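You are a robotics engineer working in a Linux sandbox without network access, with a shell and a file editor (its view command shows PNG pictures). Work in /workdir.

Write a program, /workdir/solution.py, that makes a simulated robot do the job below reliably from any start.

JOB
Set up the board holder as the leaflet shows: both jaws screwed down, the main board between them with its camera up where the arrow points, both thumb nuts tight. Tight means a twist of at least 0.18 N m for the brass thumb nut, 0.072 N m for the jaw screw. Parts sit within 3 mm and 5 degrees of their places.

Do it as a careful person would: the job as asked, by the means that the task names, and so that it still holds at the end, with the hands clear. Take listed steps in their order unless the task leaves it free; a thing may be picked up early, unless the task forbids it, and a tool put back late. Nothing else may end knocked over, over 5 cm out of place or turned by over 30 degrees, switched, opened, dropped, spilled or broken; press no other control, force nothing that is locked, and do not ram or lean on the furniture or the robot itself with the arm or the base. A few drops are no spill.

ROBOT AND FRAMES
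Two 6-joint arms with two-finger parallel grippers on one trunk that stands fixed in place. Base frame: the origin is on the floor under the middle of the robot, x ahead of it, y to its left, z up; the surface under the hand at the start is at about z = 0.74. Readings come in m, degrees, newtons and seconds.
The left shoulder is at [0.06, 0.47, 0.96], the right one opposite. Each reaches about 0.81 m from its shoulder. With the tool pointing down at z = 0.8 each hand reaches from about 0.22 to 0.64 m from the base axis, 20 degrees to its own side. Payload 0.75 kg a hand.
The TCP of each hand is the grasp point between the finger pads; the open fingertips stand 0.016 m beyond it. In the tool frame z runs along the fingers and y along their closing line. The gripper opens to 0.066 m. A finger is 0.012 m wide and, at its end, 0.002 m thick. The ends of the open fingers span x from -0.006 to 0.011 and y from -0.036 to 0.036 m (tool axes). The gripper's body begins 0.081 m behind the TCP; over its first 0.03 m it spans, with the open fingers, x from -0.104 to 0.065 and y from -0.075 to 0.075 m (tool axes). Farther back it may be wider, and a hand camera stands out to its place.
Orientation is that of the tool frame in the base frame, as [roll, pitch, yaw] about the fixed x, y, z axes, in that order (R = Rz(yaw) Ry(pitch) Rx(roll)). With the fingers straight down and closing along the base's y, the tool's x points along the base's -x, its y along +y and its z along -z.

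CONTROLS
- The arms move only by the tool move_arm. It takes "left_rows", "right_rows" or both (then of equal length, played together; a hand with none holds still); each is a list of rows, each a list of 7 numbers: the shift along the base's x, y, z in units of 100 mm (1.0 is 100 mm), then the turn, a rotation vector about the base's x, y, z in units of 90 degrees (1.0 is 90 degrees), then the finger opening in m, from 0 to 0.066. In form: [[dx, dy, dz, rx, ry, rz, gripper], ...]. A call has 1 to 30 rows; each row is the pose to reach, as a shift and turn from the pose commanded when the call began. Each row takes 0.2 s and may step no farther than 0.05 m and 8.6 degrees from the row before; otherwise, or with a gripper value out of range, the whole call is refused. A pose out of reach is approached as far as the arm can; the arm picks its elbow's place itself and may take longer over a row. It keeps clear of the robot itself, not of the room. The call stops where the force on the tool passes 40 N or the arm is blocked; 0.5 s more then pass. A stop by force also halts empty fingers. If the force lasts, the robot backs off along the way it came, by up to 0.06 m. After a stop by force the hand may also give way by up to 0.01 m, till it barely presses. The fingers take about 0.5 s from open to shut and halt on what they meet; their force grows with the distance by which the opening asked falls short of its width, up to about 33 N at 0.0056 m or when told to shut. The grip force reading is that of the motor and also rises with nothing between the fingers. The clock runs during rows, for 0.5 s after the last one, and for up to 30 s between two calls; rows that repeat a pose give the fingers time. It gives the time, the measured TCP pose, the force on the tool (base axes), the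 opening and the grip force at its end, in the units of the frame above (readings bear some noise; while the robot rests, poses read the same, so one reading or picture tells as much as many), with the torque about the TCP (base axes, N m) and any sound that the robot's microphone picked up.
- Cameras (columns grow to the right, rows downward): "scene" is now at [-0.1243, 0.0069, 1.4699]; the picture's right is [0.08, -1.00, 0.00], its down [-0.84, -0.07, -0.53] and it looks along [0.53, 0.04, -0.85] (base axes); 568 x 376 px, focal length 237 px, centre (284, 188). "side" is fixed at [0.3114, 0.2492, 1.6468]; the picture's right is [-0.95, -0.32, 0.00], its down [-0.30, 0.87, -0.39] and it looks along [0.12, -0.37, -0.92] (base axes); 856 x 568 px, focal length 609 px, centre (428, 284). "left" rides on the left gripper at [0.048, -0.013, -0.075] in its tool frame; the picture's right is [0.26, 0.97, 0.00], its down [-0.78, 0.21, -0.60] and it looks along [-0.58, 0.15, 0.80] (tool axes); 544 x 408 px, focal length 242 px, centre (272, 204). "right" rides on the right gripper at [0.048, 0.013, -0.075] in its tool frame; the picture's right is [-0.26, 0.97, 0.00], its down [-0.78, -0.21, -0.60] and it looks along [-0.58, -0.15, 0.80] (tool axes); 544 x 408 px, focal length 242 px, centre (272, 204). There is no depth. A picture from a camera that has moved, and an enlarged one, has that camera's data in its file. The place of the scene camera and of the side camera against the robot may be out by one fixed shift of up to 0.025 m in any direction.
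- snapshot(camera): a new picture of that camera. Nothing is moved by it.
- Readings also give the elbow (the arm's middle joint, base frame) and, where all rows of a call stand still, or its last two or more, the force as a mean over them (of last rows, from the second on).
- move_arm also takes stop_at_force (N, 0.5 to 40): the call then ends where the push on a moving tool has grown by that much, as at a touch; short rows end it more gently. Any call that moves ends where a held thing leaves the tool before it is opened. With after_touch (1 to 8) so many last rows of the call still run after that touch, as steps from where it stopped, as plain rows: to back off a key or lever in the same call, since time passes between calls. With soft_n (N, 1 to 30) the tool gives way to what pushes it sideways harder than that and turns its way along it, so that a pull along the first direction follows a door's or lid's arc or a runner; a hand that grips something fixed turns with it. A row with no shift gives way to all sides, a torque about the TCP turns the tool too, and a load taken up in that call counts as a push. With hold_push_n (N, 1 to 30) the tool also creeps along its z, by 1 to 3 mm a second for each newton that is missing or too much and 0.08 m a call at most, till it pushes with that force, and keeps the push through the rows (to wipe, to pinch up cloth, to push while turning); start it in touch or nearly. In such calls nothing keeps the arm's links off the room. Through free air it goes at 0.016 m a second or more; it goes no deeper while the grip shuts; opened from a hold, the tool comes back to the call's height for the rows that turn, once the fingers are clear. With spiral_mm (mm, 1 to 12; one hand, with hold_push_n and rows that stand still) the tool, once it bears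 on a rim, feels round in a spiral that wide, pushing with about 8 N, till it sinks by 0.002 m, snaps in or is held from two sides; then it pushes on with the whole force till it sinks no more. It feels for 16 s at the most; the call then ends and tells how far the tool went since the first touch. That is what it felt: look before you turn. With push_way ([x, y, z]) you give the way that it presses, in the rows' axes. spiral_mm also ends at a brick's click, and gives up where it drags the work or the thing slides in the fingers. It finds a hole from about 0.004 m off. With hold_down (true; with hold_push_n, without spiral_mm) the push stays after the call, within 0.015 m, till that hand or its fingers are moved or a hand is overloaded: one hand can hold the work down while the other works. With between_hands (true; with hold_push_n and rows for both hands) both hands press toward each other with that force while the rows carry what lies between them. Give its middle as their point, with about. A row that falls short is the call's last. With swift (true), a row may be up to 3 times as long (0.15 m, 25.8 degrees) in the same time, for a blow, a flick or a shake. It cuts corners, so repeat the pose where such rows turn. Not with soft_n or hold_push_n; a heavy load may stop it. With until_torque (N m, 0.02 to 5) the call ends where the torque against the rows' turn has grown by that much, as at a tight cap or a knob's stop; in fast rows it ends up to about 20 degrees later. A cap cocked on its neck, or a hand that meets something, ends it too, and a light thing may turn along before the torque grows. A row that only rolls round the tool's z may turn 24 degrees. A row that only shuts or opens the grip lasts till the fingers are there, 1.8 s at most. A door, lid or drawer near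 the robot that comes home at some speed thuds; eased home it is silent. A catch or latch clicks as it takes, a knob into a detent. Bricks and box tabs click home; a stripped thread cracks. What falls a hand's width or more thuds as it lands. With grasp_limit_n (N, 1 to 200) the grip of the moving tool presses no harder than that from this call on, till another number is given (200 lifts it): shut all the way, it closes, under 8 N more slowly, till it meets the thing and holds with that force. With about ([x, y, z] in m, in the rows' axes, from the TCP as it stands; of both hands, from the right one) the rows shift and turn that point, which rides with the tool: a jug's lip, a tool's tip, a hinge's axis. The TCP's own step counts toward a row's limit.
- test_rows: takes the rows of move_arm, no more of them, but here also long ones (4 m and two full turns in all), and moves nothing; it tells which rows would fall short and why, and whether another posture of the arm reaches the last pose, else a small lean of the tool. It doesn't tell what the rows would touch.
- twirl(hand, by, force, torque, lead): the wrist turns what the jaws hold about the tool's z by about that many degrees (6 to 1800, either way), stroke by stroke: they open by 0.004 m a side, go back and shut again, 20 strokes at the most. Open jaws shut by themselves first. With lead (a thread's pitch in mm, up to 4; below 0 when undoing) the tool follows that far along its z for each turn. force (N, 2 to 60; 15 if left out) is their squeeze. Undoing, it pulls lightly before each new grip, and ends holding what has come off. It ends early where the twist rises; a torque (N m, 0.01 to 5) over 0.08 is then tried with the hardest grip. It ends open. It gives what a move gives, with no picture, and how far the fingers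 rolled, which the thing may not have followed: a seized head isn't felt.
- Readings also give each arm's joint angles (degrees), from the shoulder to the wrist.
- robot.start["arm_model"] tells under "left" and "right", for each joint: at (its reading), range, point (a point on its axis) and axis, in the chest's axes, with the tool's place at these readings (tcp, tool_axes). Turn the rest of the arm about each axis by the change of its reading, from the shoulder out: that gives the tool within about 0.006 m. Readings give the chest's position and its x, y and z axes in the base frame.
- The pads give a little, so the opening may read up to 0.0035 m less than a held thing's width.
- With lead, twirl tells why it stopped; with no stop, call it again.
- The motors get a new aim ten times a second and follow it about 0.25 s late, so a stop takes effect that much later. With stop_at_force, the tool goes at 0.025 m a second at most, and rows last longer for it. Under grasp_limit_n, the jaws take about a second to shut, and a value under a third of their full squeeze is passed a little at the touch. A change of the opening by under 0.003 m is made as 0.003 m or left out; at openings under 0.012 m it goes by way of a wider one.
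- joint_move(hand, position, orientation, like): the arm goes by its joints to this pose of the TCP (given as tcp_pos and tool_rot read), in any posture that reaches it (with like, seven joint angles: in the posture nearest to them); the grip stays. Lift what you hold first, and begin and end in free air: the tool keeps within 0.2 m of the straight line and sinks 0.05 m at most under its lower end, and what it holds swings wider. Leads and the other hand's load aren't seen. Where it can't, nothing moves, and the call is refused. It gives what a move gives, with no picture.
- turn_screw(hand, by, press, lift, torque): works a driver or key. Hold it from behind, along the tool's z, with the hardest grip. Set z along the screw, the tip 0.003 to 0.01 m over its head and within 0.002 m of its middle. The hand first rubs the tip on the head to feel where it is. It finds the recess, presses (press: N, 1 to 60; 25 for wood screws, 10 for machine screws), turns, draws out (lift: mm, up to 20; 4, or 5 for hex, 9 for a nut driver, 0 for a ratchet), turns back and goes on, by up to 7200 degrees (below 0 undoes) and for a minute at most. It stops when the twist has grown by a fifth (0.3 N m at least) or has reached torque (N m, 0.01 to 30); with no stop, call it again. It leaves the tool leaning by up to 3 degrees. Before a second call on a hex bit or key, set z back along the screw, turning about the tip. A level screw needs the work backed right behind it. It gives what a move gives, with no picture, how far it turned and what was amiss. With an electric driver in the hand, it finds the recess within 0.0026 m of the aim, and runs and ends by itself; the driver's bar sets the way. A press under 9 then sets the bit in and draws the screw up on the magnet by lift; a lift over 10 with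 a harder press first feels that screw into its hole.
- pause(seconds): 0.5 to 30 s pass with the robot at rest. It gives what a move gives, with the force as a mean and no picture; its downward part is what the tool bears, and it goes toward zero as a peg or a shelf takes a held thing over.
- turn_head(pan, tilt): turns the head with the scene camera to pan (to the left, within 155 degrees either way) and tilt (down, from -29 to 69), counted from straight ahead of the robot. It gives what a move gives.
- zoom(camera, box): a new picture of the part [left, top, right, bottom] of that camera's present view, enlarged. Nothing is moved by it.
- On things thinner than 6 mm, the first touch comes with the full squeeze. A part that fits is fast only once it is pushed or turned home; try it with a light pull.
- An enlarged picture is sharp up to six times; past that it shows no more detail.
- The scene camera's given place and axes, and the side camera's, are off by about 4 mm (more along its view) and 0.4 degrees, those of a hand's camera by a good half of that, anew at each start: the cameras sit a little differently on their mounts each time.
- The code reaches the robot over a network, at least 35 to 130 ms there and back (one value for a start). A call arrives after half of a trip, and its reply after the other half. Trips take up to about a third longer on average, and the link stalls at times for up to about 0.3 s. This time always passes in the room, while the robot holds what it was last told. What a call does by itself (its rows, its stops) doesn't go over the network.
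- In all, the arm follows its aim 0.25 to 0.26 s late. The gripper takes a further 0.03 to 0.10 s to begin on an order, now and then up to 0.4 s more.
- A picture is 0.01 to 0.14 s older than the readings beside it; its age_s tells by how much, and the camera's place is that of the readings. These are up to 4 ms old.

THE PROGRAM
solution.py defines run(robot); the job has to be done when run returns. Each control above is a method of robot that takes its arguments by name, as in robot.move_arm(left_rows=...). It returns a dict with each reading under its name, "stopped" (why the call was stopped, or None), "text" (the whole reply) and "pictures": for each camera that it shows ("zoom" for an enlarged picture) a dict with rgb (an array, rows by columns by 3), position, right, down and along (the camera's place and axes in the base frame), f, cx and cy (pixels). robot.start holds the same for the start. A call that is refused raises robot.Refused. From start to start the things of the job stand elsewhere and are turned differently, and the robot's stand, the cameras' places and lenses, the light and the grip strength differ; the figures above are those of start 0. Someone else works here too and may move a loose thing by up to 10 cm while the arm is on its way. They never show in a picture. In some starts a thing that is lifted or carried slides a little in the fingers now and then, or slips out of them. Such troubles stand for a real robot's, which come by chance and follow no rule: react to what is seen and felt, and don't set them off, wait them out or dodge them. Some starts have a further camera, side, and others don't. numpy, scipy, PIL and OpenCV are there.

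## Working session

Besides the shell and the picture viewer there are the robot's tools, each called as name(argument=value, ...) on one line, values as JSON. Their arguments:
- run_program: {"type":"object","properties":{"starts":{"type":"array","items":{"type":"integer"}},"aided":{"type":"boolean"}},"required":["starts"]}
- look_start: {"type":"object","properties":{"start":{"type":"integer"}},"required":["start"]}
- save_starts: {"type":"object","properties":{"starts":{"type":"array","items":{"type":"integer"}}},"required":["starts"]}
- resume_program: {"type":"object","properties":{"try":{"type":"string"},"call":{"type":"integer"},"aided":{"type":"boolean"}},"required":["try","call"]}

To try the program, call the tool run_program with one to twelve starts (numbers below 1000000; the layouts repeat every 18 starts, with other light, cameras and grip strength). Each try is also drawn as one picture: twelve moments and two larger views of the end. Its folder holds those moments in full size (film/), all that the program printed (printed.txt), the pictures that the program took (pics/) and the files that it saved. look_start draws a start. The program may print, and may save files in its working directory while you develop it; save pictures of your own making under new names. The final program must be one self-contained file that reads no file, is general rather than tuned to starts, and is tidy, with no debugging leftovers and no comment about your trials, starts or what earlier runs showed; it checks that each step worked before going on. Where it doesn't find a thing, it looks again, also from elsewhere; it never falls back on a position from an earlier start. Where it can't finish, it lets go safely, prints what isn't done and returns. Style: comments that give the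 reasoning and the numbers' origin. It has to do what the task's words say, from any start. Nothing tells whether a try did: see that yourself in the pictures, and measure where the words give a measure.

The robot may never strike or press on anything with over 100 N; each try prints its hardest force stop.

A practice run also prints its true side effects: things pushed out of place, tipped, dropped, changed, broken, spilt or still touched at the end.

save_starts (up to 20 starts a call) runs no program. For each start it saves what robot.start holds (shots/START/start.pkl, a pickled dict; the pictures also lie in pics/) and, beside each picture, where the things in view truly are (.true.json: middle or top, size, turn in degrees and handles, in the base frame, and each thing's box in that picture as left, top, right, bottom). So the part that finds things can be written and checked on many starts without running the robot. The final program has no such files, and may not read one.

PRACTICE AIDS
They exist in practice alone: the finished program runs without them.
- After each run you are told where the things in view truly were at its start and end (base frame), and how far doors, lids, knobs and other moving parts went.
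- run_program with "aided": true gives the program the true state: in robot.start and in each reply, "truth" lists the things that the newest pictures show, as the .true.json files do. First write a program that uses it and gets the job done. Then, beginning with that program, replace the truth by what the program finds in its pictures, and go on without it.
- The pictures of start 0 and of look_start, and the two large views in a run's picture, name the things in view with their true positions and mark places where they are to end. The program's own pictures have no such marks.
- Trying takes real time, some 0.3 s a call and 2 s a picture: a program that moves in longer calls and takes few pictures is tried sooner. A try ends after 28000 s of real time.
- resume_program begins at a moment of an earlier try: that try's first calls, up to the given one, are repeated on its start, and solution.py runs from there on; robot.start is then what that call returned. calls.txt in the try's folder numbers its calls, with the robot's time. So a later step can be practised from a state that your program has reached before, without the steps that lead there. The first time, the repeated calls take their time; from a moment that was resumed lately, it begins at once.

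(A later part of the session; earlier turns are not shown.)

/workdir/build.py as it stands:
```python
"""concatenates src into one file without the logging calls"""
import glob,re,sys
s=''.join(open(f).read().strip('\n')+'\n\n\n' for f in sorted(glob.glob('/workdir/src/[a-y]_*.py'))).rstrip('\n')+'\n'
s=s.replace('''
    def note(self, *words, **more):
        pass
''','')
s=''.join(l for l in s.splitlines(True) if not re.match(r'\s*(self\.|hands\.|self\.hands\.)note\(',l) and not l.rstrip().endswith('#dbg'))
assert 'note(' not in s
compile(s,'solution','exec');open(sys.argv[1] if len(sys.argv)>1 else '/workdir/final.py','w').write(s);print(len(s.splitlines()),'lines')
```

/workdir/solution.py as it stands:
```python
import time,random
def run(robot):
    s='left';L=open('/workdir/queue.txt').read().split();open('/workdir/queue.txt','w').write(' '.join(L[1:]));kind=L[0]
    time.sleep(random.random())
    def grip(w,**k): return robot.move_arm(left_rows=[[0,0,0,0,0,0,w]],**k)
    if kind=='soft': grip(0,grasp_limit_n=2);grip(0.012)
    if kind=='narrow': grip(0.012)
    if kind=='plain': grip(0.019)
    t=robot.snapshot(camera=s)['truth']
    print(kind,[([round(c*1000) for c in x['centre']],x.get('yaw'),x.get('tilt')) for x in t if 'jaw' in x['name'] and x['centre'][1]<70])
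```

```bash
cd /workdir && ls && wc -l src/* && ls runs | tail -12 && python build.py solution.py && head -30 solution.py
```

```text
__pycache__
build.py
cycles_all.txt
dev.py
final.py
hook.py
pics
queue.txt
resume.txt
runs
shots
side.txt
solution.py
src
start0
tools
xl.py
   151 src/a_geom.py
   246 src/b_edges.py
   160 src/c_parts.py
   247 src/d_arm.py
   129 src/e_bench.py
   306 src/f_survey.py
   315 src/g_plan.py
   550 src/h_hands.py
   250 src/i_job.py
  2354 total
128_start143
128_start144
128_start145
128_start146
128_start147
128_start148
129_start147
130_start147
131_start147
132_start147
133_start147
134_start147
2335 lines
"""Sets up the board holder as its leaflet shows: the jaws go on the studs, a screw goes through each
and is tightened with the driver, the board goes between the brackets, and the thumb nuts are tightened.

Things are found by their colour in the head's picture and placed by fitting their edges. The bolted
holder is the common reference: each picture of it from a hand's camera corrects that arm's model, as
the readings alone miss the holes by far more than their clearance. Each part is looked at before it
is taken, in the fingers, and in its seat; a step that fails is cleared up and planned anew.
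"""

import functools
import itertools

import cv2
import numpy as np
from scipy.spatial import ConvexHull
from scipy.spatial.transform import Rotation

# ----------------------------------------------------------------------------------------------
# Geometry. Lengths are in mm throughout, angles in radians unless a name says degrees.
# ----------------------------------------------------------------------------------------------

UP = np.array([0.0, 0.0, 1.0])
rad, deg, norm = np.radians, np.degrees, np.linalg.norm


class Trouble(Exception):
    """A step went wrong."""


def unit(v):
```

```bash
cd /workdir && cat runs/128_start148/printed.txt; ls runs/128_start148 ; ls runs/128_start148/pics | tail -40; tail -30 runs/128_start148/calls.txt | cut -c1-200
```

```text
A screw is tight, at 0.38 N m.
A screw is tight, at 0.38 N m.
The board: no loose board is to be had.
The board: no loose board is to be had.
The board: no loose board is to be had.
The board: no loose board is to be had.
The board: no loose board is to be had.
The board: no loose board is to be had.
Giving up, as the board can't be done.
Not done: board, thumb nut, thumb nut.
calls.txt
film
film.png
pics
printed.txt
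solution.py
925_scene.json
925_scene.png
926_zoom.json
926_zoom.png
927_zoom.json
927_zoom.png
928_zoom.json
928_zoom.png
929_zoom.json
929_zoom.png
930_zoom.json
930_zoom.png
931_zoom.json
931_zoom.png
932_zoom.json
932_zoom.png
933_zoom.json
933_zoom.png
936_zoom.json
936_zoom.png
938_zoom.json
938_zoom.png
948_right.json
948_right.png
953_right.json
953_right.png
954_zoom.json
954_zoom.png
981_right.json
981_right.png
982_zoom.json
982_zoom.png
985_right.json
985_right.png
986_zoom.json
986_zoom.png
995_right.json
995_right.png
996_zoom.json
996_zoom.png
1488 1886.0 s snapshot
1489 1890.2 s move_arm
1490 1891.2 s move_arm
1491 1891.2 s snapshot
1492 1891.6 s zoom
1493 1892.2 s zoom
1494 1913.5 s move_arm
1495 1914.4 s move_arm
1496 1914.5 s snapshot
1497 1921.1 s move_arm
1498 1923.9 s move_arm
1499 1924.9 s move_arm
1500 1924.9 s snapshot
1501 1927.7 s move_arm
1502 1928.7 s move_arm
1503 1928.8 s snapshot
1504 1932.1 s move_arm
1505 1933.0 s move_arm
1506 1933.1 s snapshot
1507 1937.5 s move_arm
1508 1938.5 s move_arm
1509 1938.5 s snapshot
1510 1939.0 s zoom
1511 1939.5 s zoom
1512 1964.5 s move_arm
1513 1965.3 s move_arm
1514 1965.3 s snapshot
1515 1966.4 s move_arm
1516 1967.6 s move_arm
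1517 1973.2 s move_arm
```

```bash
cd /workdir && cat src/f_survey.py
```

```text
# ----------------------------------------------------------------------------------------------
# The survey: coloured patches in a view from above, each checked by fitting its shape
# ----------------------------------------------------------------------------------------------

AREA = (150.0, 950.0), (-560.0, 480.0)   # the bench in front of the robot, in x and y
CELL = 2.0                               # mm a pixel of the chart
LEAFLET_LEAN, LEAFLET_HIGH = rad(25), 310.0
COUNT = {JAW: 2, SCREW: 2, BOARD: 1, NUT: 2, BLOCK: 1, DRIVER: 1}
LYING = np.arctan((HEAD_R - SHANK_R) / SHANK)   # a lying screw rests on its head's rim and its tip


def disc(mm):
    return cv2.getStructuringElement(cv2.MORPH_ELLIPSE, (2 * round(mm / CELL) + 1,) * 2)


def opened(mask, mm):
    return cv2.morphologyEx(mask.astype(np.uint8), cv2.MORPH_OPEN, disc(mm)) > 0


def prism(xy, high):
    s = Shape()
    hull = np.float32([xy - 1, xy + 1, xy + (1, -1)]).reshape(-1, 2)
    s.solids.append(Solid([[*p, z] for p in cv2.boxPoints(cv2.minAreaRect(hull)) for z in (TABLE, TABLE + high)]))
    return Thing(s, np.eye(4))


def cast(eye, points, z):
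    """Where points appear on the level z to an eye."""
    return eye[:2] + (points[:, :2] - eye[:2]) * (eye[2] - z) / np.maximum(eye[2] - points[:, 2:], 30)


def lying(x, y, toward, z=TABLE + 3.7):
    """The pose of a screw that lies with its middle at x, y and its head toward this bearing."""
    return flat(x, y, z, toward) @ frame(exp([0, np.pi / 2 - LYING, 0])) @ shift(z=-(SHANK + HEAD) / 2)


def laid(x, y, toward):
    """The same for the driver and the middle of its handle. It rests with its tip 6.7 degrees down."""
    return flat(x, y, TABLE + 16.3, toward) @ frame(exp([0, rad(83.3), 0])) @ shift(*-DRIVER.solids[0].middle)


class Chart:
    """A picture redrawn as from straight above. Its colours are counted against the grey mat's,
    fitted as a smooth surface, so that neither the light nor the camera's colour cast matters."""

    def __init__(self, view):
        self.view, self.level, self.covers = view, TABLE + 6, []
        x, y = np.meshgrid(*(np.arange(*ends, CELL) for ends in AREA))
        P = carry(inv(view.camera), np.stack([x, y, 0 * x + self.level], -1))
        self.open = view.shows(P.reshape(-1, 3)).reshape(x.shape)
        shade = np.log(view.colour(view.pixel(P)) + 8)
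        u, v = (x - 500) / 400, y / 400
        terms = np.stack([u ** 0, u, v, u * u, u * v, v * v], -1)
        mat = np.median(shade[self.open & (np.abs(x - 460) < 130) & (np.abs(y + 30) < 330)], 0) + 0 * shade
        for near in (0.16, 0.12, 0.1, 0.1):
            bare = self.largest(self.open & (norm(shade - mat, axis=-1) < near * np.sqrt(3))
                                & (np.ptp(shade - mat, axis=-1) < 0.1))
            mat = terms @ np.linalg.lstsq(terms[bare][::7], shade[bare][::7], rcond=None)[0]
        self.mat = np.zeros(x.shape, np.uint8)
        cv2.fillConvexPoly(self.mat, cv2.convexHull(np.argwhere(bare)[:, ::-1].astype(np.int32)), 1)
        ratio, inside = np.exp(shade - mat), cv2.erode(self.mat, disc(4)) > 0
        r, g, b = np.moveaxis(ratio / ratio.sum(-1, keepdims=True), -1, 0)
        self.light = light = ratio.mean(-1).astype(np.float32)
        self.gold = (r - b > 0.2) & (g - b > 0.1) & (cv2.dilate(self.mat, disc(60)) > 0)
        self.blue, self.green, self.red, self.white, self.dark = (mask & inside for mask in (
            b - r > 0.2, (2 * g - r - b > 0.13) & (g > b), (r - g > 0.2) & (g - b < 0.1),
            (light > 1.08) & (np.abs(r - b) < 0.1), light < 0.62))
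        self.glint = np.abs(light - cv2.medianBlur(cv2.medianBlur(light, 5), 5)) * inside

    @staticmethod
    def largest(mask):
        _, labels, stats, _ = cv2.connectedComponentsWithStats(opened(mask, 4).astype(np.uint8))
        if len(stats) < 2:
            raise Trouble("the mat isn't in view")
        return labels == 1 + stats[1:, cv2.CC_STAT_AREA].argmax()

    @staticmethod
    def cells(xy):
        """The rows and columns of points of the chart."""
        return tuple(((xy - [AREA[0][0], AREA[1][0]]) / CELL).round().astype(np.int32).T[::-1])

    def patches(self, mask, least, most, close=0.0, upon=()):
        """The x, y of the pixels of each patch with an area in this range, the largest first. What
        known things cover is left out, but for those that a part may lie upon."""
        for thing, covered in self.covers:
            mask = mask if thing in upon else mask & ~covered
        mask = cv2.morphologyEx((mask & self.open).astype(np.uint8), cv2.MORPH_CLOSE, disc(close))
        _, labels, stats, _ = cv2.connectedComponentsWithStats(mask)
        areas = stats[:, cv2.CC_STAT_AREA] * CELL ** 2
        return [np.argwhere(labels == k)[:, ::-1] * CELL + [AREA[0][0], AREA[1][0]]
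                for k in np.argsort(-areas) if k and least < areas[k] < most]

    def raised(self, xy, z):
        """Where points of the chart truly are if they lie at the height z."""
        eye = self.view.camera[:3, 3]
        return eye[:2] + (xy - eye[:2]) * (eye[2] - z) / (eye[2] - self.level)

    def cover(self, thing, margin):
        """Takes what a known thing hides out of the search."""
        mask = np.zeros(self.open.shape, np.uint8)
        for solid in thing.shape.solids:
            xy = cast(self.view.camera[:3, 3], carry(thing.pose, solid.points), self.level)
            cv2.fillConvexPoly(mask, cv2.convexHull(np.column_stack(self.cells(xy)[::-1])), 1)
        self.covers.append((thing, cv2.dilate(mask, disc(margin)) > 0))


def extent(xy):
    """The middle of a patch and the bearing of its long sides."""
    box = cv2.boxPoints(cv2.minAreaRect(xy.astype(np.float32)))
    along = max(box[1] - box[0], box[2] - box[1], key=norm)
    return box.mean(0), np.arctan2(along[1], along[0])


class Surveyor(Bench):
    def __init__(self, robot):
        super().__init__(robot)
        self.leaflet = self.chart = None
        self.before = {}   # for each shape, the head's chart from before such a part was first lifted
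        self.origins = {}   # and where that part lay
        self.doubts = []   # where finds have come to nothing in the present step

    def trusted(self, thing):
        return sum(norm(thing.middle - point) < 15 for point in self.doubts) < 2

    def overview(self, pan, tilt):
        self.call("turn_head", pan=pan, tilt=tilt)
        self.head = self.shoot("scene", None)
        return Chart(self.picture(None, np.array([450, -40, TABLE]), 700))

    def find_holder(self, chart):
        """The holder is the dark plate with an orange arrow on it. Its fit also tells how far the
        head's camera is off in height; its place then defines the frame that all else goes by."""
        around = cv2.blur(chart.dark.astype(np.float32), (30, 30)) > 0.5
        for xy in chart.patches(chart.gold & around, 120, 700):
            x, y = chart.raised(xy.mean(0), TABLE + PLATE)
            holder, view = Thing(HOLDER, None), self.picture(None, np.array([x, y, TABLE]), 220)
            guesses = [flat(x, y, TABLE, yaw) for yaw in rad(np.arange(0, 360, 10))]
            seen = self.recognise(view, holder, guesses, (10, 10, 15), (0.007, 0.007, 0.1))
            if seen.good:
                self.head_shift = shift(z=TABLE - seen.place[2, 3]) @ self.head_shift
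                self.holder = Thing(HOLDER, flat(*seen.place[:2, 3], TABLE, yaw_of(seen.place)))
                return True
        return False

    def find_leaflet(self, chart):
        """The leaflet is the big white patch behind the holder; its near edge stands on the bench."""
        for xy in chart.patches(opened(chart.white, 2), 1e4, 1e6, 6):
            hull = cv2.approxPolyDP(cv2.convexHull(xy.astype(np.float32)), 6, True)[:, 0]
            a, b = max(zip(hull, np.roll(hull, -1, 0)), key=lambda e: e[0][1] - e[1][1] - abs(e[0][0] - e[1][0]))
            a, b = chart.raised(np.array([a, b]), TABLE)
            if norm(a - b) > 150 and abs((a + b)[1] / 2 - self.holder.pose[1, 3]) < 250:
                s, half = Shape(), norm(a - b) / 2 + 5
                back, top = LEAFLET_HIGH * np.sin(LEAFLET_LEAN), LEAFLET_HIGH * np.cos(LEAFLET_LEAN)
                profile = (-3, 0), (back, top), (back + 40, 0)
                s.solids.append(Solid([[x, y, z] for x, z in profile for y in (-half, half)]))
                self.leaflet = Thing(s, flat(*(a + b) / 2, TABLE, np.arctan2(b[0] - a[0], a[1] - b[1])))
                return True
        return False

    def silhouette(self, view, thing, span):
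        """Seeks a lying screw within span mm. Its edges hardly show against the grey, but it is
        rough with thread and highlights where the mat and its shadows are smooth."""
        middle, eye = carry(thing.pose, UP * (SHANK + HEAD) / 2), view.camera[:3, 3]
        cell = max(0.3, 0.8 * norm(middle - eye) / view.f)
        n, steps = round(20 / cell), np.arange(-span - 20, span + 20, cell)
        x, y = np.meshgrid(middle[0] + steps, middle[1] + steps)
        P = carry(inv(view.camera), np.stack([x, y, 0 * x + middle[2]], -1))
        shown = view.shows(P.reshape(-1, 3), self.hiders(view, thing)).reshape(x.shape)
        shown = cv2.erode(shown.astype(np.uint8), np.ones((5, 5))) > 0
        light = np.log(view.colour(view.pixel(P)).sum(-1) + 60)
        levels = np.clip((light - 4.5) * 110, 0, 255).astype(np.uint8)
        # Of the two measures, the median's is blind to straight edges and the mean's to broad patches.
        detail = np.minimum(*(cv2.GaussianBlur(np.abs(rest), (0, 0), 0.8) for rest in (
            light - cv2.GaussianBlur(light, (0, 0), 1.0), (levels - 1.0 * cv2.medianBlur(levels, 7)) / 110)))
        grain = 2 * np.median(detail)
        detail = cv2.morphologyEx(detail, cv2.MORPH_CLOSE, np.ones((5, 5)))
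        rough = np.float32((np.clip((detail - grain - 0.003) / (grain + 0.004), 0, 1) - 0.5) * shown)
        fits = []
        for yaw in rad(np.arange(0, 360, 5)):
            inside = np.zeros((2 * n + 1,) * 2, np.uint8)
            for solid in SCREW.solids:
                xy = cast(eye, carry(lying(*middle[:2], yaw, middle[2]), solid.points), middle[2]) - middle[:2]
                cv2.fillConvexPoly(inside, cv2.convexHull(np.int32(xy / cell + n + 0.5)), 1)
            inside = cv2.dilate(inside, np.ones((3, 3)))
            around = cv2.dilate(inside, disc(3 * CELL / cell))
            _, score, _, (column, row) = cv2.minMaxLoc(
                cv2.matchTemplate(rough, np.float32((4.0 * inside - 2.0 * around) / around.sum()), cv2.TM_CCORR))
            fits.append(Fit(lying(x[0, column + n], y[row + n, 0], yaw, middle[2]), share=score))
        seen = max(fits, key=lambda seen: seen.share)
        seen.view, seen.place, seen.good = view, seen.pose, seen.share > 0.6
        return seen

    @staticmethod
    def guesses(shape, chart, xy):
        """Poses to start a fit from, for a patch; and by how many mm and radians they may be off."""
        middle, bearing = extent(xy)
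        x, y = chart.raised(middle, TABLE + {SCREW: 4, DRIVER: 17}.get(shape, shape.solids[0].middle[2]))
        round_about, level = rad(np.arange(0, 360, 15)), ((5, 5, 2), (0.01, 0.01, 0.15))
        if shape is JAW:
            return [flat(x, y, TABLE, yaw) for yaw in round_about], *level
        if shape is DRIVER:   # the patch takes in its collar and some shadow
            return [laid(x, y, yaw) @ shift(z=z) for yaw in rad(np.arange(0, 360, 9)) for z in (5, 11)], *level
        if shape is BOARD:   # flat on the mat, on its rest, or propped up against that
            poses = [flat(*chart.raised(middle, TABLE + z), TABLE + z, bearing + yaw) @ frame(exp([rad(roll), 0, 0]))
                     for yaw in (0, np.pi) for z, roll in ((0, 0), (REST_HIGH, 0), (7, 17), (7, -17))]
            return poses, (6, 6, 4), (0.15,) * 3
        if shape is SCREW:
            return [lying(x, y, bearing)], *level
        return [flat(x + dx, y, TABLE, bearing + yaw) for dx in (-5, 0, 5)
                for yaw in ((-0.15, 0, 0.15) if shape is BLOCK else (0,))], *level

    def tumbles(self, shape, chart, xy):
        """The same for a part that has fallen on or against the holder."""
        middle, centre = extent(xy)[0], shape.solids[0].middle
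        half = {SCREW: 3.7, DRIVER: 17}.get(shape, centre[2])
        for z in np.arange(TABLE + DECK + 12, TABLE + half, -1):   # along the ray till it would rest on something
            point = np.r_[chart.raised(middle, z), z]
            if any(solid.distance(carry(inv(thing.pose), point)) < half
                   for thing in [self.holder, *self.fitted] for solid in thing.shape.solids[:1]):
                break
        if shape is SCREW:   # lying there, or else standing in a hole close by
            holes = [self.holder.pose @ shift(x, 0, PLATE - 0.8) for x in (-HOLE_X, HOLE_X)]
            close = [hole for hole in holes if norm((hole[:3, 3] - point)[:2]) < 15]
            return [lying(*point[:2], 0, z + 0.5), *close], 1, 0.02
        yaws = (0,) if shape is NUT else rad(np.arange(0, 360, 15))
        tilts = np.vstack([ring(0, 0, 0, rad(tilt), n) for tilt, n in ((0, 1), (15, 5), (32, 8))])
        rest = laid(0, 0, 0)[:3, :3] if shape is DRIVER else np.eye(3)
        poses = [frame(exp(tilt) @ exp(UP * yaw) @ rest, point) @ shift(*-centre) for yaw in yaws for tilt in tilts]
        return poses, 6, (0.2,) * 3

    def identify(self, chart, shape, patches, wanted, fallen):
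        """Looks closely at each patch; the best fits join the loose things."""
        found = []
        for xy in patches if wanted > 0 else ():
            guesses, mm, turn = (self.tumbles if fallen else self.guesses)(shape, chart, xy)
            thing = Thing(shape, guesses[0], self.holder if fallen else None)
            view = self.picture(chart.view.arm, thing.middle, 150)
            seen = self.recognise(view, thing, guesses[-1:] if shape is SCREW else guesses, mm, turn)
            if shape is SCREW and not (seen.good and tilt_of(seen.place) < 0.2):
                seen = self.silhouette(view, thing, 8)
            thing.pose = seen.place if fallen else self.grounded(seen, shape)
            filled = self.holes(view, thing) if shape is BLOCK else []
            if seen.share > 0.6 and filled is not None:
                found.append((seen.share, thing, filled))
        for _, thing, filled in sorted(found, key=lambda entry: -entry[0]):
            if wanted and all(norm(thing.middle - other.middle) > 8 for other in self.loose if other.shape is shape):
                self.loose += [thing] + [Thing(SCREW, thing.pose @ shift(x, 0, BLOCK_SEAT), thing) for x in filled]
                chart.cover(thing, 3)
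                wanted -= self.trusted(thing)

    @staticmethod
    def grounded(seen, shape):
        """A fit is least sure of the distance: a part on the mat is slid along the line of sight till
        it touches the mat. Only the board may lie higher, on its rest."""
        ray = seen.place[:3, 3] - seen.view.camera[:3, 3]
        low = lowest(shape.solids, seen.place) - TABLE
        floor = REST_HIGH * (shape is BOARD and low > REST_HIGH / 2 and tilt_of(seen.place) < 0.07)
        return shift(*ray * (floor - low) / ray[2]) @ seen.place

    @staticmethod
    def holes(view, block):
        """Which of the block's holes have a screw; None if it has no holes, as the board's rest."""
        def light(x, z):
            P = np.vstack([ring(x, 0, z, r) for r in (0.7, 2, 3.3)])
            return view.colour(view.pixel(carry(inv(view.camera) @ block.pose, P))[None]).sum(-1)
        white, places = np.median(light(0, BLOCK_HIGH)), (-BLOCK_X, BLOCK_X)
        if all(light(x, BLOCK_HIGH).min() < 0.7 * white for x in places):
            return [x for x in places if (light(x, BLOCK_SEAT + SHANK + HEAD) < 0.8 * white).mean() > 0.2]

    def search(self, chart, shape, fallen=False):
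        """Looks for the missing parts of a shape among the patches of their colour and size (in mm2)."""
        upon = [thing for thing in [self.holder, *self.fitted] if thing.shape is not shape] * fallen
        if shape is SCREW:   # a lying one: anything small that stands out from the mat, or is new on the holder
            if fallen and norm(gap(chart.view.camera, self.before[SCREW].view.camera)[3:]) > rad(2):
                return
            odd = np.abs(chart.light - self.before[SCREW].light) if fallen else chart.glint
            patches = [xy for xy in chart.patches(odd > 0.09, 16, 500, 4, upon) if np.ptp(xy, axis=0).max() < 36]
            patches.sort(key=lambda xy: -odd[chart.cells(xy)].sum())
        elif shape is DRIVER:   # its handle is red and black and thick; the trunk may hide half of it
            patches = [xy for xy in chart.patches(opened(chart.red | chart.dark, 6), 400, 6000, 4, upon[1:])
                       if chart.red[chart.cells(xy)].any()]
        else:   # the board's green is cut up by its shields, so wider gaps are closed
            looks = {JAW: (chart.blue, 1200, 6000, 6), NUT: (chart.gold, 250, 1500, 2),
                     BOARD: (chart.green, 1000, 7000, 18), BLOCK: (chart.white, 900, 4500, 6)}
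            patches = chart.patches(*looks[shape], upon)
        missing = COUNT[shape] - sum(thing.shape is shape and self.trusted(thing) for thing in self.fitted + self.loose)
        self.identify(chart, shape, patches[:4], missing, fallen)

    def survey(self, chart, wanted):
        """Finds the loose parts anew, and what else lies about."""
        self.loose = [thing for thing in self.loose if self.mounted(thing) and self.trusted(thing)]
        self.clutter, self.chart = [self.leaflet], chart
        for thing in self.things:
            chart.cover(thing, 3)
        for shape in (JAW, NUT, BOARD, BLOCK) + (DRIVER,) * (wanted is DRIVER):
            self.search(chart, shape)
        # Unless it is wanted, the driver is only in the way: a handle 34 thick with a bright shaft.
        thick = opened(chart.red | chart.dark, 6)
        for xy in chart.patches(chart.red | chart.dark | (chart.glint > 0.12), 400, 6000, 4):
            cells, xy = chart.cells(xy), chart.raised(xy, TABLE + 17)
            if chart.red[cells].any() and thick[cells].any():
                self.clutter += [prism(xy[thick[cells]], 34), prism(xy, 19)]
        self.clutter += [prism(xy, 11) for xy in chart.patches(chart.white, 150, 3000, 4)]
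        for thing in self.clutter:
            chart.cover(thing, 3)
        self.search(chart, SCREW)
```

```bash
cd /workdir && cat src/i_job.py; ls runs/128_start148/pics | grep png | sort -n | tail -50 | tr '\n' ' '
```

```text
# ----------------------------------------------------------------------------------------------
# The job, in the leaflet's order
# ----------------------------------------------------------------------------------------------

# Each step is a part and the end of the holder that it goes to: 1 where the arrow points, or -1.
# The driver goes to each screw and then back to where it lay.
STEPS = [(JAW, -1), (JAW, 1), (SCREW, 1), (SCREW, -1), (DRIVER, -1), (DRIVER, 1), (DRIVER, 0),
         (BOARD, 0), (NUT, -1), (NUT, 1)]
GAZES = [(0, 52), (-14, 46), (14, 58), (0, 40)]   # the head's pan and tilt, in degrees


class Setback(Exception):
    """A step that was done has come undone; the exception holds that step."""


class Job(Hands):
    def __init__(self, robot):
        super().__init__(robot)
        self.todo, self.upset = list(STEPS), False

    def look_round(self, shape):
        """The loose parts of a shape. It looks with the head first, then with each hand's camera."""
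        def found():
            return [thing for thing in self.loose if thing.shape is shape and self.trusted(thing)]

        for arm in self.arms:
            self.park(arm)
        for gaze in GAZES:
            chart = self.overview(*gaze)
            if self.holder is None and self.find_holder(chart):
                chart = self.overview(*gaze)
            if self.holder and (self.leaflet or self.find_leaflet(chart)):
                for end in (-1, 1) if shape is SCREW else ():
                    self.peek(end)
                self.survey(chart, shape)
                if shape in self.before:
                    self.search(chart, shape, fallen=True)
                self.note("survey", [(thing.shape.name, thing.middle.round()) for thing in self.loose])
                if found():
                    return found()
        if not self.leaflet:
            raise Trouble("the holder and its leaflet aren't in view")
        for arm in self.arms:   # the head can't see behind the holder, nor close to the trunk
            self.calibrate(arm)
            for point in ([self.holder.pose[:3, 3] + (0, arm.sign * y, 0) for y in (200, 0, -130)]
                          + [np.array([NEAREST[0] + 50, arm.sign * y, TABLE]) for y in (60, 230)]):
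                self.scan(arm, shape, point)
                if found():
                    return found()
        self.doubts = []
        raise Trouble("no loose %s is to be had" % shape.name)

    def peek(self, end):
        """Looks whether a jaw without its screw is still on its stud, and whether a screw stands in
        its hole after all: one that slips out right over it drops back in."""
        def blue(*circle):
            return np.median(tints(view.colour(view.pixel(carry(seen.pose, ring(*circle)))[None]))[..., BLUE])

        if self.fitted_at(SCREW, end):
            return
        jaw = self.fitted_at(JAW, end)
        hole = self.hole(jaw).pose
        view = self.picture(None, hole[:3, 3], 150)
        seen = self.match(view, jaw, (4, 4, 1), (*LEVEL, 0.02))
        self.note("peek", seen.share, seen.count, gap(seen.place, jaw.pose))
        if seen.share < 0.45:
            self.fitted.remove(jaw)
            raise Setback(JAW, end)
        if seen.good and blue(HOLE_X - JAW_X, 0, SHANK + HEAD - 1, 2) > 0.5 * blue(5, 0, JAW_HIGH, 8):
            self.loose = [thing for thing in self.loose if thing.base is not jaw]   # no head hides the jaw's top
        elif seen.good and SCREW in self.before and not self.screw_in(jaw):
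            screw, there = Thing(SCREW, hole, jaw), seen.place @ inv(jaw.pose) @ hole
            if self.recognise(view, screw, [lifted(there, z) for z in (0, 2, 4)], (0.6, 0.6, 1.0), 0.02).share > 0.6:
                self.loose.append(screw)

    def scan(self, arm, shape, point):
        """Searches the mat round a point with a hand's camera."""
        poses = self.outlooks(arm, point, 230, rad([0, 40, -40, 80, -80]))
        if poses:   # the camera has to be well ahead of the trunk to see down its front
            self.travel(arm, min(poses, key=lambda T: short((T @ arm.eye)[0, 3], NEAREST[0] + 60, 1)), OPEN)
            chart = Chart(self.picture(arm))
            for thing in self.things:
                chart.cover(thing, 1)
            for kind in (BLOCK, SCREW) if shape is SCREW else (shape,):
                self.search(chart, kind)
            if shape is not SCREW:
                self.search(chart, shape, fallen=True)

    def seat(self, shape, end):
        H = self.holder.pose
        if shape is JAW:
            return Seat(JAW, H @ flat(end * JAW_X, 0, PLATE, np.pi * (end < 0)), self.holder,
                        STUD_TOP - PLATE, (STUD_X - JAW_X, 0, 0))
        if shape is SCREW:
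            return self.hole(self.fitted_at(JAW, end))
        if shape is DRIVER and end:
            screw = self.fitted_at(SCREW, end)
            return Seat(DRIVER, shift(*screw.pose[:2, 3], TABLE + DECK + HEAD), screw)
        if shape is DRIVER:
            return Seat(DRIVER, self.origins[DRIVER])
        if shape is BOARD:
            return Seat(BOARD, H @ shift(z=DECK), self.holder, BRACKET)
        return Seat(NUT, H @ shift(end * STUD_X, 0, NUT_START), self.holder, STUD_TOP - NUT_START)

    def sits(self, arm, thing, seat):
        """Looks whether the part that was let go sits as it should. If it lies askew, it stays a
        loose part, to be taken again; if it isn't there, it has to be searched for."""
        shape = thing.shape
        due = flat(*seat.pose[:3, 3], yaw_of(thing.pose)) if shape in (SCREW, NUT) else seat.pose
        # Sideways and upward in mm, and tilt in degrees. A jaw on a rail tilts by 3.8 degrees and a
        # board on a bracket by 2.3; the jaw's screw hole has to lie over the plate's.
        bounds = {JAW: (1.1, 1.6, 2.2), BOARD: (2.5, 1.2, 1.9), NUT: (1.6, 3.5, 7), SCREW: (1.8, 6, 8)}
        aside, high, tilt = bounds[shape]
        point = (HOLE_X - JAW_X, 0, 0) if shape is JAW else (0, 0, 0)
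        for again in range(3):
            if again:   # from higher up, more of the holder shows
                self.check(arm, arm.go(lifted(arm.pose, 20)))
            seen = self.gauge(arm, thing, due, 1.5 + again, 0.04)
            if seen.good:
                thing.pose, thing.base = seen.place, seat.guide
                off = carry(seen.place, point) - carry(due, point)
                if norm(off[:2]) < aside and off[2] < high and deg(tilt_of(seen.place)) < tilt:
                    thing.pose = flat(*seen.place[:2, 3], due[2, 3], yaw_of(seen.place)) if shape is JAW else due
                    return
        raise Trouble("it sits askew" if thing.base else "it isn't to be seen in its place")

    def fetch(self, things, seat):
        """Takes one of these loose parts. Tells the arm, and the seat or halt that it can take it to."""
        shape, mounted = things[0].shape, [thing for thing in things if self.mounted(thing)]
        if mounted or shape is not SCREW:   # the one that is on the holder already, or on the seat's side
            things = [max(mounted or things, key=lambda thing: thing.pose[1, 3] * (seat.pose - self.holder.pose)[1, 3])]
        for _ in range(6):   # what a hand's camera finds may call for another plan
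            thing, arm, grasp, alias, to = self.plan(things, seat)
            if arm.held:
                return arm, to
            thing.pose = aliases(shape, thing.pose)[alias]
            if self.approach(arm, thing, grasp):
                self.before.setdefault(shape, self.chart)
                if not self.pick(arm, thing, grasp) and to.guide:
                    raise Trouble("it doesn't sit in the fingers as it should")
                return arm, to
        raise Trouble("no plan for it holds")

    def leg(self, shape, seat):
        """Takes a loose part to the seat and returns it, or only to a halt if no hand reaches both."""
        held = [arm.held for arm in self.arms if arm.held]
        things = held or self.look_round(shape)
        if shape is DRIVER and not seat.guide and not held:   # it is back if seen within half of the task's bounds
            thing = things[0]
            if norm(thing.middle - carry(seat.pose, shape.solids[0].middle)) < 25 and (
                    thing.pose[:3, 2] @ seat.pose[:3, 2] > np.cos(rad(15))):
                return thing
        arm, to = self.fetch(things, seat)
        thing = arm.held
        if shape is DRIVER and to.guide:
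            return Driving(self, arm, to).tighten()
        self.put(arm, to)
        self.let_go(arm)
        if to.guide:
            self.sits(arm, thing, to)
        if to is seat and to.guide:
            self.loose.remove(thing)
            self.fitted.append(thing)
            return thing

    def recover(self):
        """Lays down on the mat whatever a hand holds, and gets the hands clear."""
        for arm in self.arms:
            if not arm.parked:
                arm.ease()
            if arm.held:
                halts = [halt for halt in self.halts(arm.held) if not halt.guide]
                if not halts:
                    raise Trouble("the mat has no room for what the %s hand holds" % arm.side)
                self.put(arm, min(halts, key=lambda halt: halt.cost + self.way_in(arm, halt)[0]))
                self.let_go(arm)
            elif arm.grip == 0:
                self.let_go(arm)
            self.rise(arm)

    def persist(self, what, step, tries, vital=False):
        """Repeats a step, clearing up after each mishap, till it gives a result or keeps failing alike.
        A vital step is one that the later ones can't do without."""
        troubles, self.mishaps, self.doubts = [], [], []
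        while tries and not (len(troubles) > 5 and len(set(troubles[-6:])) == 1):
            tries -= 1
            try:
                if self.upset:
                    self.recover()
                self.upset, result = False, step()
                if result:
                    return result
            except (Trouble, np.linalg.LinAlgError) as trouble:   # a picture may also give a degenerate fit
                self.upset = True
                troubles.append(str(trouble))
                self.mishaps += [(arm, arm.pose) for arm in self.arms if not arm.parked]
                print("The %s: %s." % (what, trouble))
        if vital:
            raise Trouble("the %s can't be done" % what)
        print("Not done: the %s." % what)

    def tighten(self, thing):
        Turning(self, thing).tighten()
        return True

    def mount(self, shape, end):
        if shape is DRIVER and not end and DRIVER not in self.origins:   # it was never taken
            return
        what = shape.name if shape is not DRIVER else "driver's work" if end else "driver's return"
        thing = self.persist(what, lambda: self.leg(shape, self.seat(shape, end)), 14, shape is not DRIVER)
        if shape in (SCREW, NUT):
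            self.persist("turning of the " + shape.name, lambda: self.tighten(thing), 3)

    def prepare(self):
        """Till the arms have been matched to the head's picture, no plan can tell what is in reach."""
        self.look_round(JAW)
        for arm in self.arms:
            self.calibrate(arm)
            self.park(arm)
        return True

    def finish(self):
        try:
            if not all(arm.calibrated for arm in self.arms):
                self.persist("first look", self.prepare, 4, True)
            for _ in range(len(STEPS) + 6):   # enough for three setbacks
                try:
                    if self.todo:
                        self.mount(*self.todo[0])
                        self.todo.pop(0)
                except Setback as setback:
                    print("A %s has come off its place and is fitted again." % setback.args[0].name)
                    self.todo.insert(0, setback.args)
        except Trouble as trouble:
            print("Giving up, as %s." % trouble)
        if self.todo:
            print("Not done: %s." % ", ".join(shape.name for shape, _ in self.todo))
        for arm in self.arms:
            self.persist("parking of the %s arm" % arm.side, lambda: self.park(arm) or True, 3)

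    def work(self):
        for arm in self.arms:
            self.find_fingers(arm, arm.lens, (24, 12, 6, 3, 2))
        self.finish()


def run(robot):
    Job(robot).work()
1499_right.png 1502_right.png 1503_zoom.png 1504_zoom.png 1507_right.png 1512_scene.png 1513_zoom.png 1514_zoom.png 1515_zoom.png 1516_zoom.png 1517_zoom.png 1518_zoom.png 1519_zoom.png 1521_scene.png 1522_zoom.png 1523_zoom.png 1524_zoom.png 1525_zoom.png 1526_zoom.png 1527_zoom.png 1528_zoom.png 1530_scene.png 1531_zoom.png 1532_zoom.png 1533_zoom.png 1534_zoom.png 1535_zoom.png 1536_zoom.png 1537_zoom.png 1539_scene.png 1540_zoom.png 1541_zoom.png 1542_zoom.png 1543_zoom.png 1544_zoom.png 1545_zoom.png 1546_zoom.png 1549_left.png 1552_left.png 1555_left.png 1556_zoom.png 1557_zoom.png 1560_left.png 1564_right.png 1567_right.png 1570_right.png 1573_right.png 1574_zoom.png 1575_zoom.png 1578_right.png 
```

```bash
cd /workdir && rm -f /tmp/a.png; P=runs/128_start148/pics; python tools/mont.py /tmp/a.png 3 0.8 $P/1512_scene.png $P/1513_zoom.png $P/1514_zoom.png $P/1515_zoom.png $P/1516_zoom.png $P/1517_zoom.png $P/1518_zoom.png $P/1519_zoom.png $P/1555_left.png; cat src/e_bench.py
```

```text
# ----------------------------------------------------------------------------------------------
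# The bench: what lies where, and looking at it
# ----------------------------------------------------------------------------------------------

AGREE = 0.68   # share of a shape's edges that must show; a right fit has 0.75 to 1, a wrong one 0.5


class Thing:
    def __init__(self, shape, pose, base=None):
        self.shape, self.pose, self.base = shape, pose, base   # base: the thing that it stands in

    @property
    def middle(self):
        return carry(self.pose, self.shape.solids[0].middle)


TRUNK = Thing(trunk_shape(), np.eye(4))


def reaches(view, mm, distance):
    """Shrinking searches, in pixels, that begin with so many mm at this distance."""
    first = max(4.0, mm * view.f / distance)
    return np.geomspace(first, 2, int(np.log2(first)) + 2).round()


def zoom_box(lens, P, size):
    """The box of a picture that holds so many mm round P (camera axes); None for all of it."""
    scale = np.clip(lens.size[1] / lens.f * P[2] / size, 1, 6)
    half = lens.size / scale / 2
    middle = np.clip(lens.pixel(P), half, lens.size - half)
    return np.r_[middle - half, middle + half].round().astype(int).tolist() if scale > 1.15 else None


class Bench:
    def __init__(self, robot):
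        self.robot, self.holder = robot, None
        self.fitted, self.loose, self.clutter = [], [], []   # on the holder; to be fetched; in the way
        self.arms = [Arm(self, side) for side in ("left", "right")]
        self.head, self.head_shift = None, np.eye(4)

    @property
    def things(self):
        return [self.holder] * bool(self.holder) + self.fitted + self.loose + self.clutter

    def fitted_at(self, shape, end):
        """The part of a shape that is fitted at this end of the holder, if any."""
        for thing in self.fitted:
            if thing.shape is shape and end * (inv(self.holder.pose) @ thing.pose)[0, 3] > 0:
                return thing
        return None

    def obstacles(self, but):
        return [thing for thing in self.things + [TRUNK] if thing is not but]

    def mounted(self, thing):
        return thing.base in [self.holder, *self.fitted]

    def call(self, control, **arguments):
        try:
            reply = getattr(self.robot, control)(**arguments)
        except self.robot.Refused as refusal:
            raise Trouble("a call was refused: %s" % refusal) from None
        for arm in self.arms if "left_tcp_pos" in reply else ():
            arm.read(reply)
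        return reply

    def shoot(self, camera, box):
        if box is None:
            return View(self.call("snapshot", camera=camera)["pictures"][camera])
        return View(self.call("zoom", camera=camera, box=box)["pictures"]["zoom"])

    def picture(self, arm, point=None, size=0.0):
        """What a hand's camera sees (or without arm, the head's), enlarged round the point."""
        if arm is None:
            P = carry(inv(self.head_shift @ self.head.told), point)
            view = self.shoot("scene", zoom_box(self.head, P, size))
            view.told = self.head_shift @ view.told
            return view
        view = self.shoot(arm.side, None if point is None else
                          zoom_box(arm.lens, carry(inv(arm.pose @ arm.eye), point), size))
        view.arm = arm
        view.blockers = [(solid, inv(arm.eye), 0.5) for solid in gripper(round(arm.width))[:4]]
        return view

    def hiders(self, view, but):
        back = inv(view.camera)
        return [(solid, back @ thing.pose, 1.2) for thing in [TRUNK, self.holder, *self.fitted, *self.loose]
                if thing and thing is not but for solid in thing.shape.solids]

    def register(self, view, span=0):
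        """Fits the holder in a hand's picture and teaches the arm by it. Tells whether it fitted."""
        arm, place = view.arm, self.holder.pose
        guess, hiders = inv(view.camera) @ place, self.hiders(view, self.holder)
        H = np.kron(np.eye(2), view.camera[:3, :3].T) @ arm.sensitivity(place[:3, 3])
        prior = guess, np.linalg.inv(4 * H @ arm.P @ H.T)
        if span:
            seen = seek(view, HOLDER, guess, span, prior, hiders)
        else:
            seen = fit(view, HOLDER, guess, reaches(view, 3.0, 110), prior, hiders)
        good = seen.share > AGREE and seen.count > (50 if span else 25)
        if good:
            arm.learn(seen, place)
        return good

    def match(self, view, thing, mm, turn, wide=0.0, axes=None, pose=None):
        """Fits a thing that lies within about so many mm and radians, along and about these axes,
        of where it is thought to be; with wide, it is first sought that many mm around."""
        back, pose = inv(view.camera), thing.pose if pose is None else pose
        guess, hiders = back @ pose, self.hiders(view, thing)
        axes = back @ (shift(*pose[:3, 3]) if axes is None else axes)
        lever = about(guess[:3, 3], axes[:3, 3])
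        prior, distance = (guess, lever.T @ spread(mm, turn, axes[:3, :3]) @ lever), max(guess[2, 3], 60)
        if wide:
            seen = seek(view, thing.shape, guess, min(120, wide * view.f / distance), prior, hiders)
        else:
            seen = fit(view, thing.shape, guess, reaches(view, 1.5 * np.max(mm), distance), prior, hiders)
        seen.view, seen.place, seen.good = view, view.camera @ seen.pose, seen.share > AGREE and seen.count > 20
        return seen

    def relocate(self, thing, pose):
        """Moves a thing, and with it what stands in it."""
        for other in self.loose:
            if other.base is thing:
                other.pose = pose @ inv(thing.pose) @ other.pose
        thing.pose = pose

    def recognise(self, view, thing, guesses, mm, turn, axes=None):
        """The best fit from several guesses at a thing's pose."""
        return max((self.match(view, thing, mm, turn, axes=axes, pose=guess) for guess in guesses), key=Fit.worth)
```

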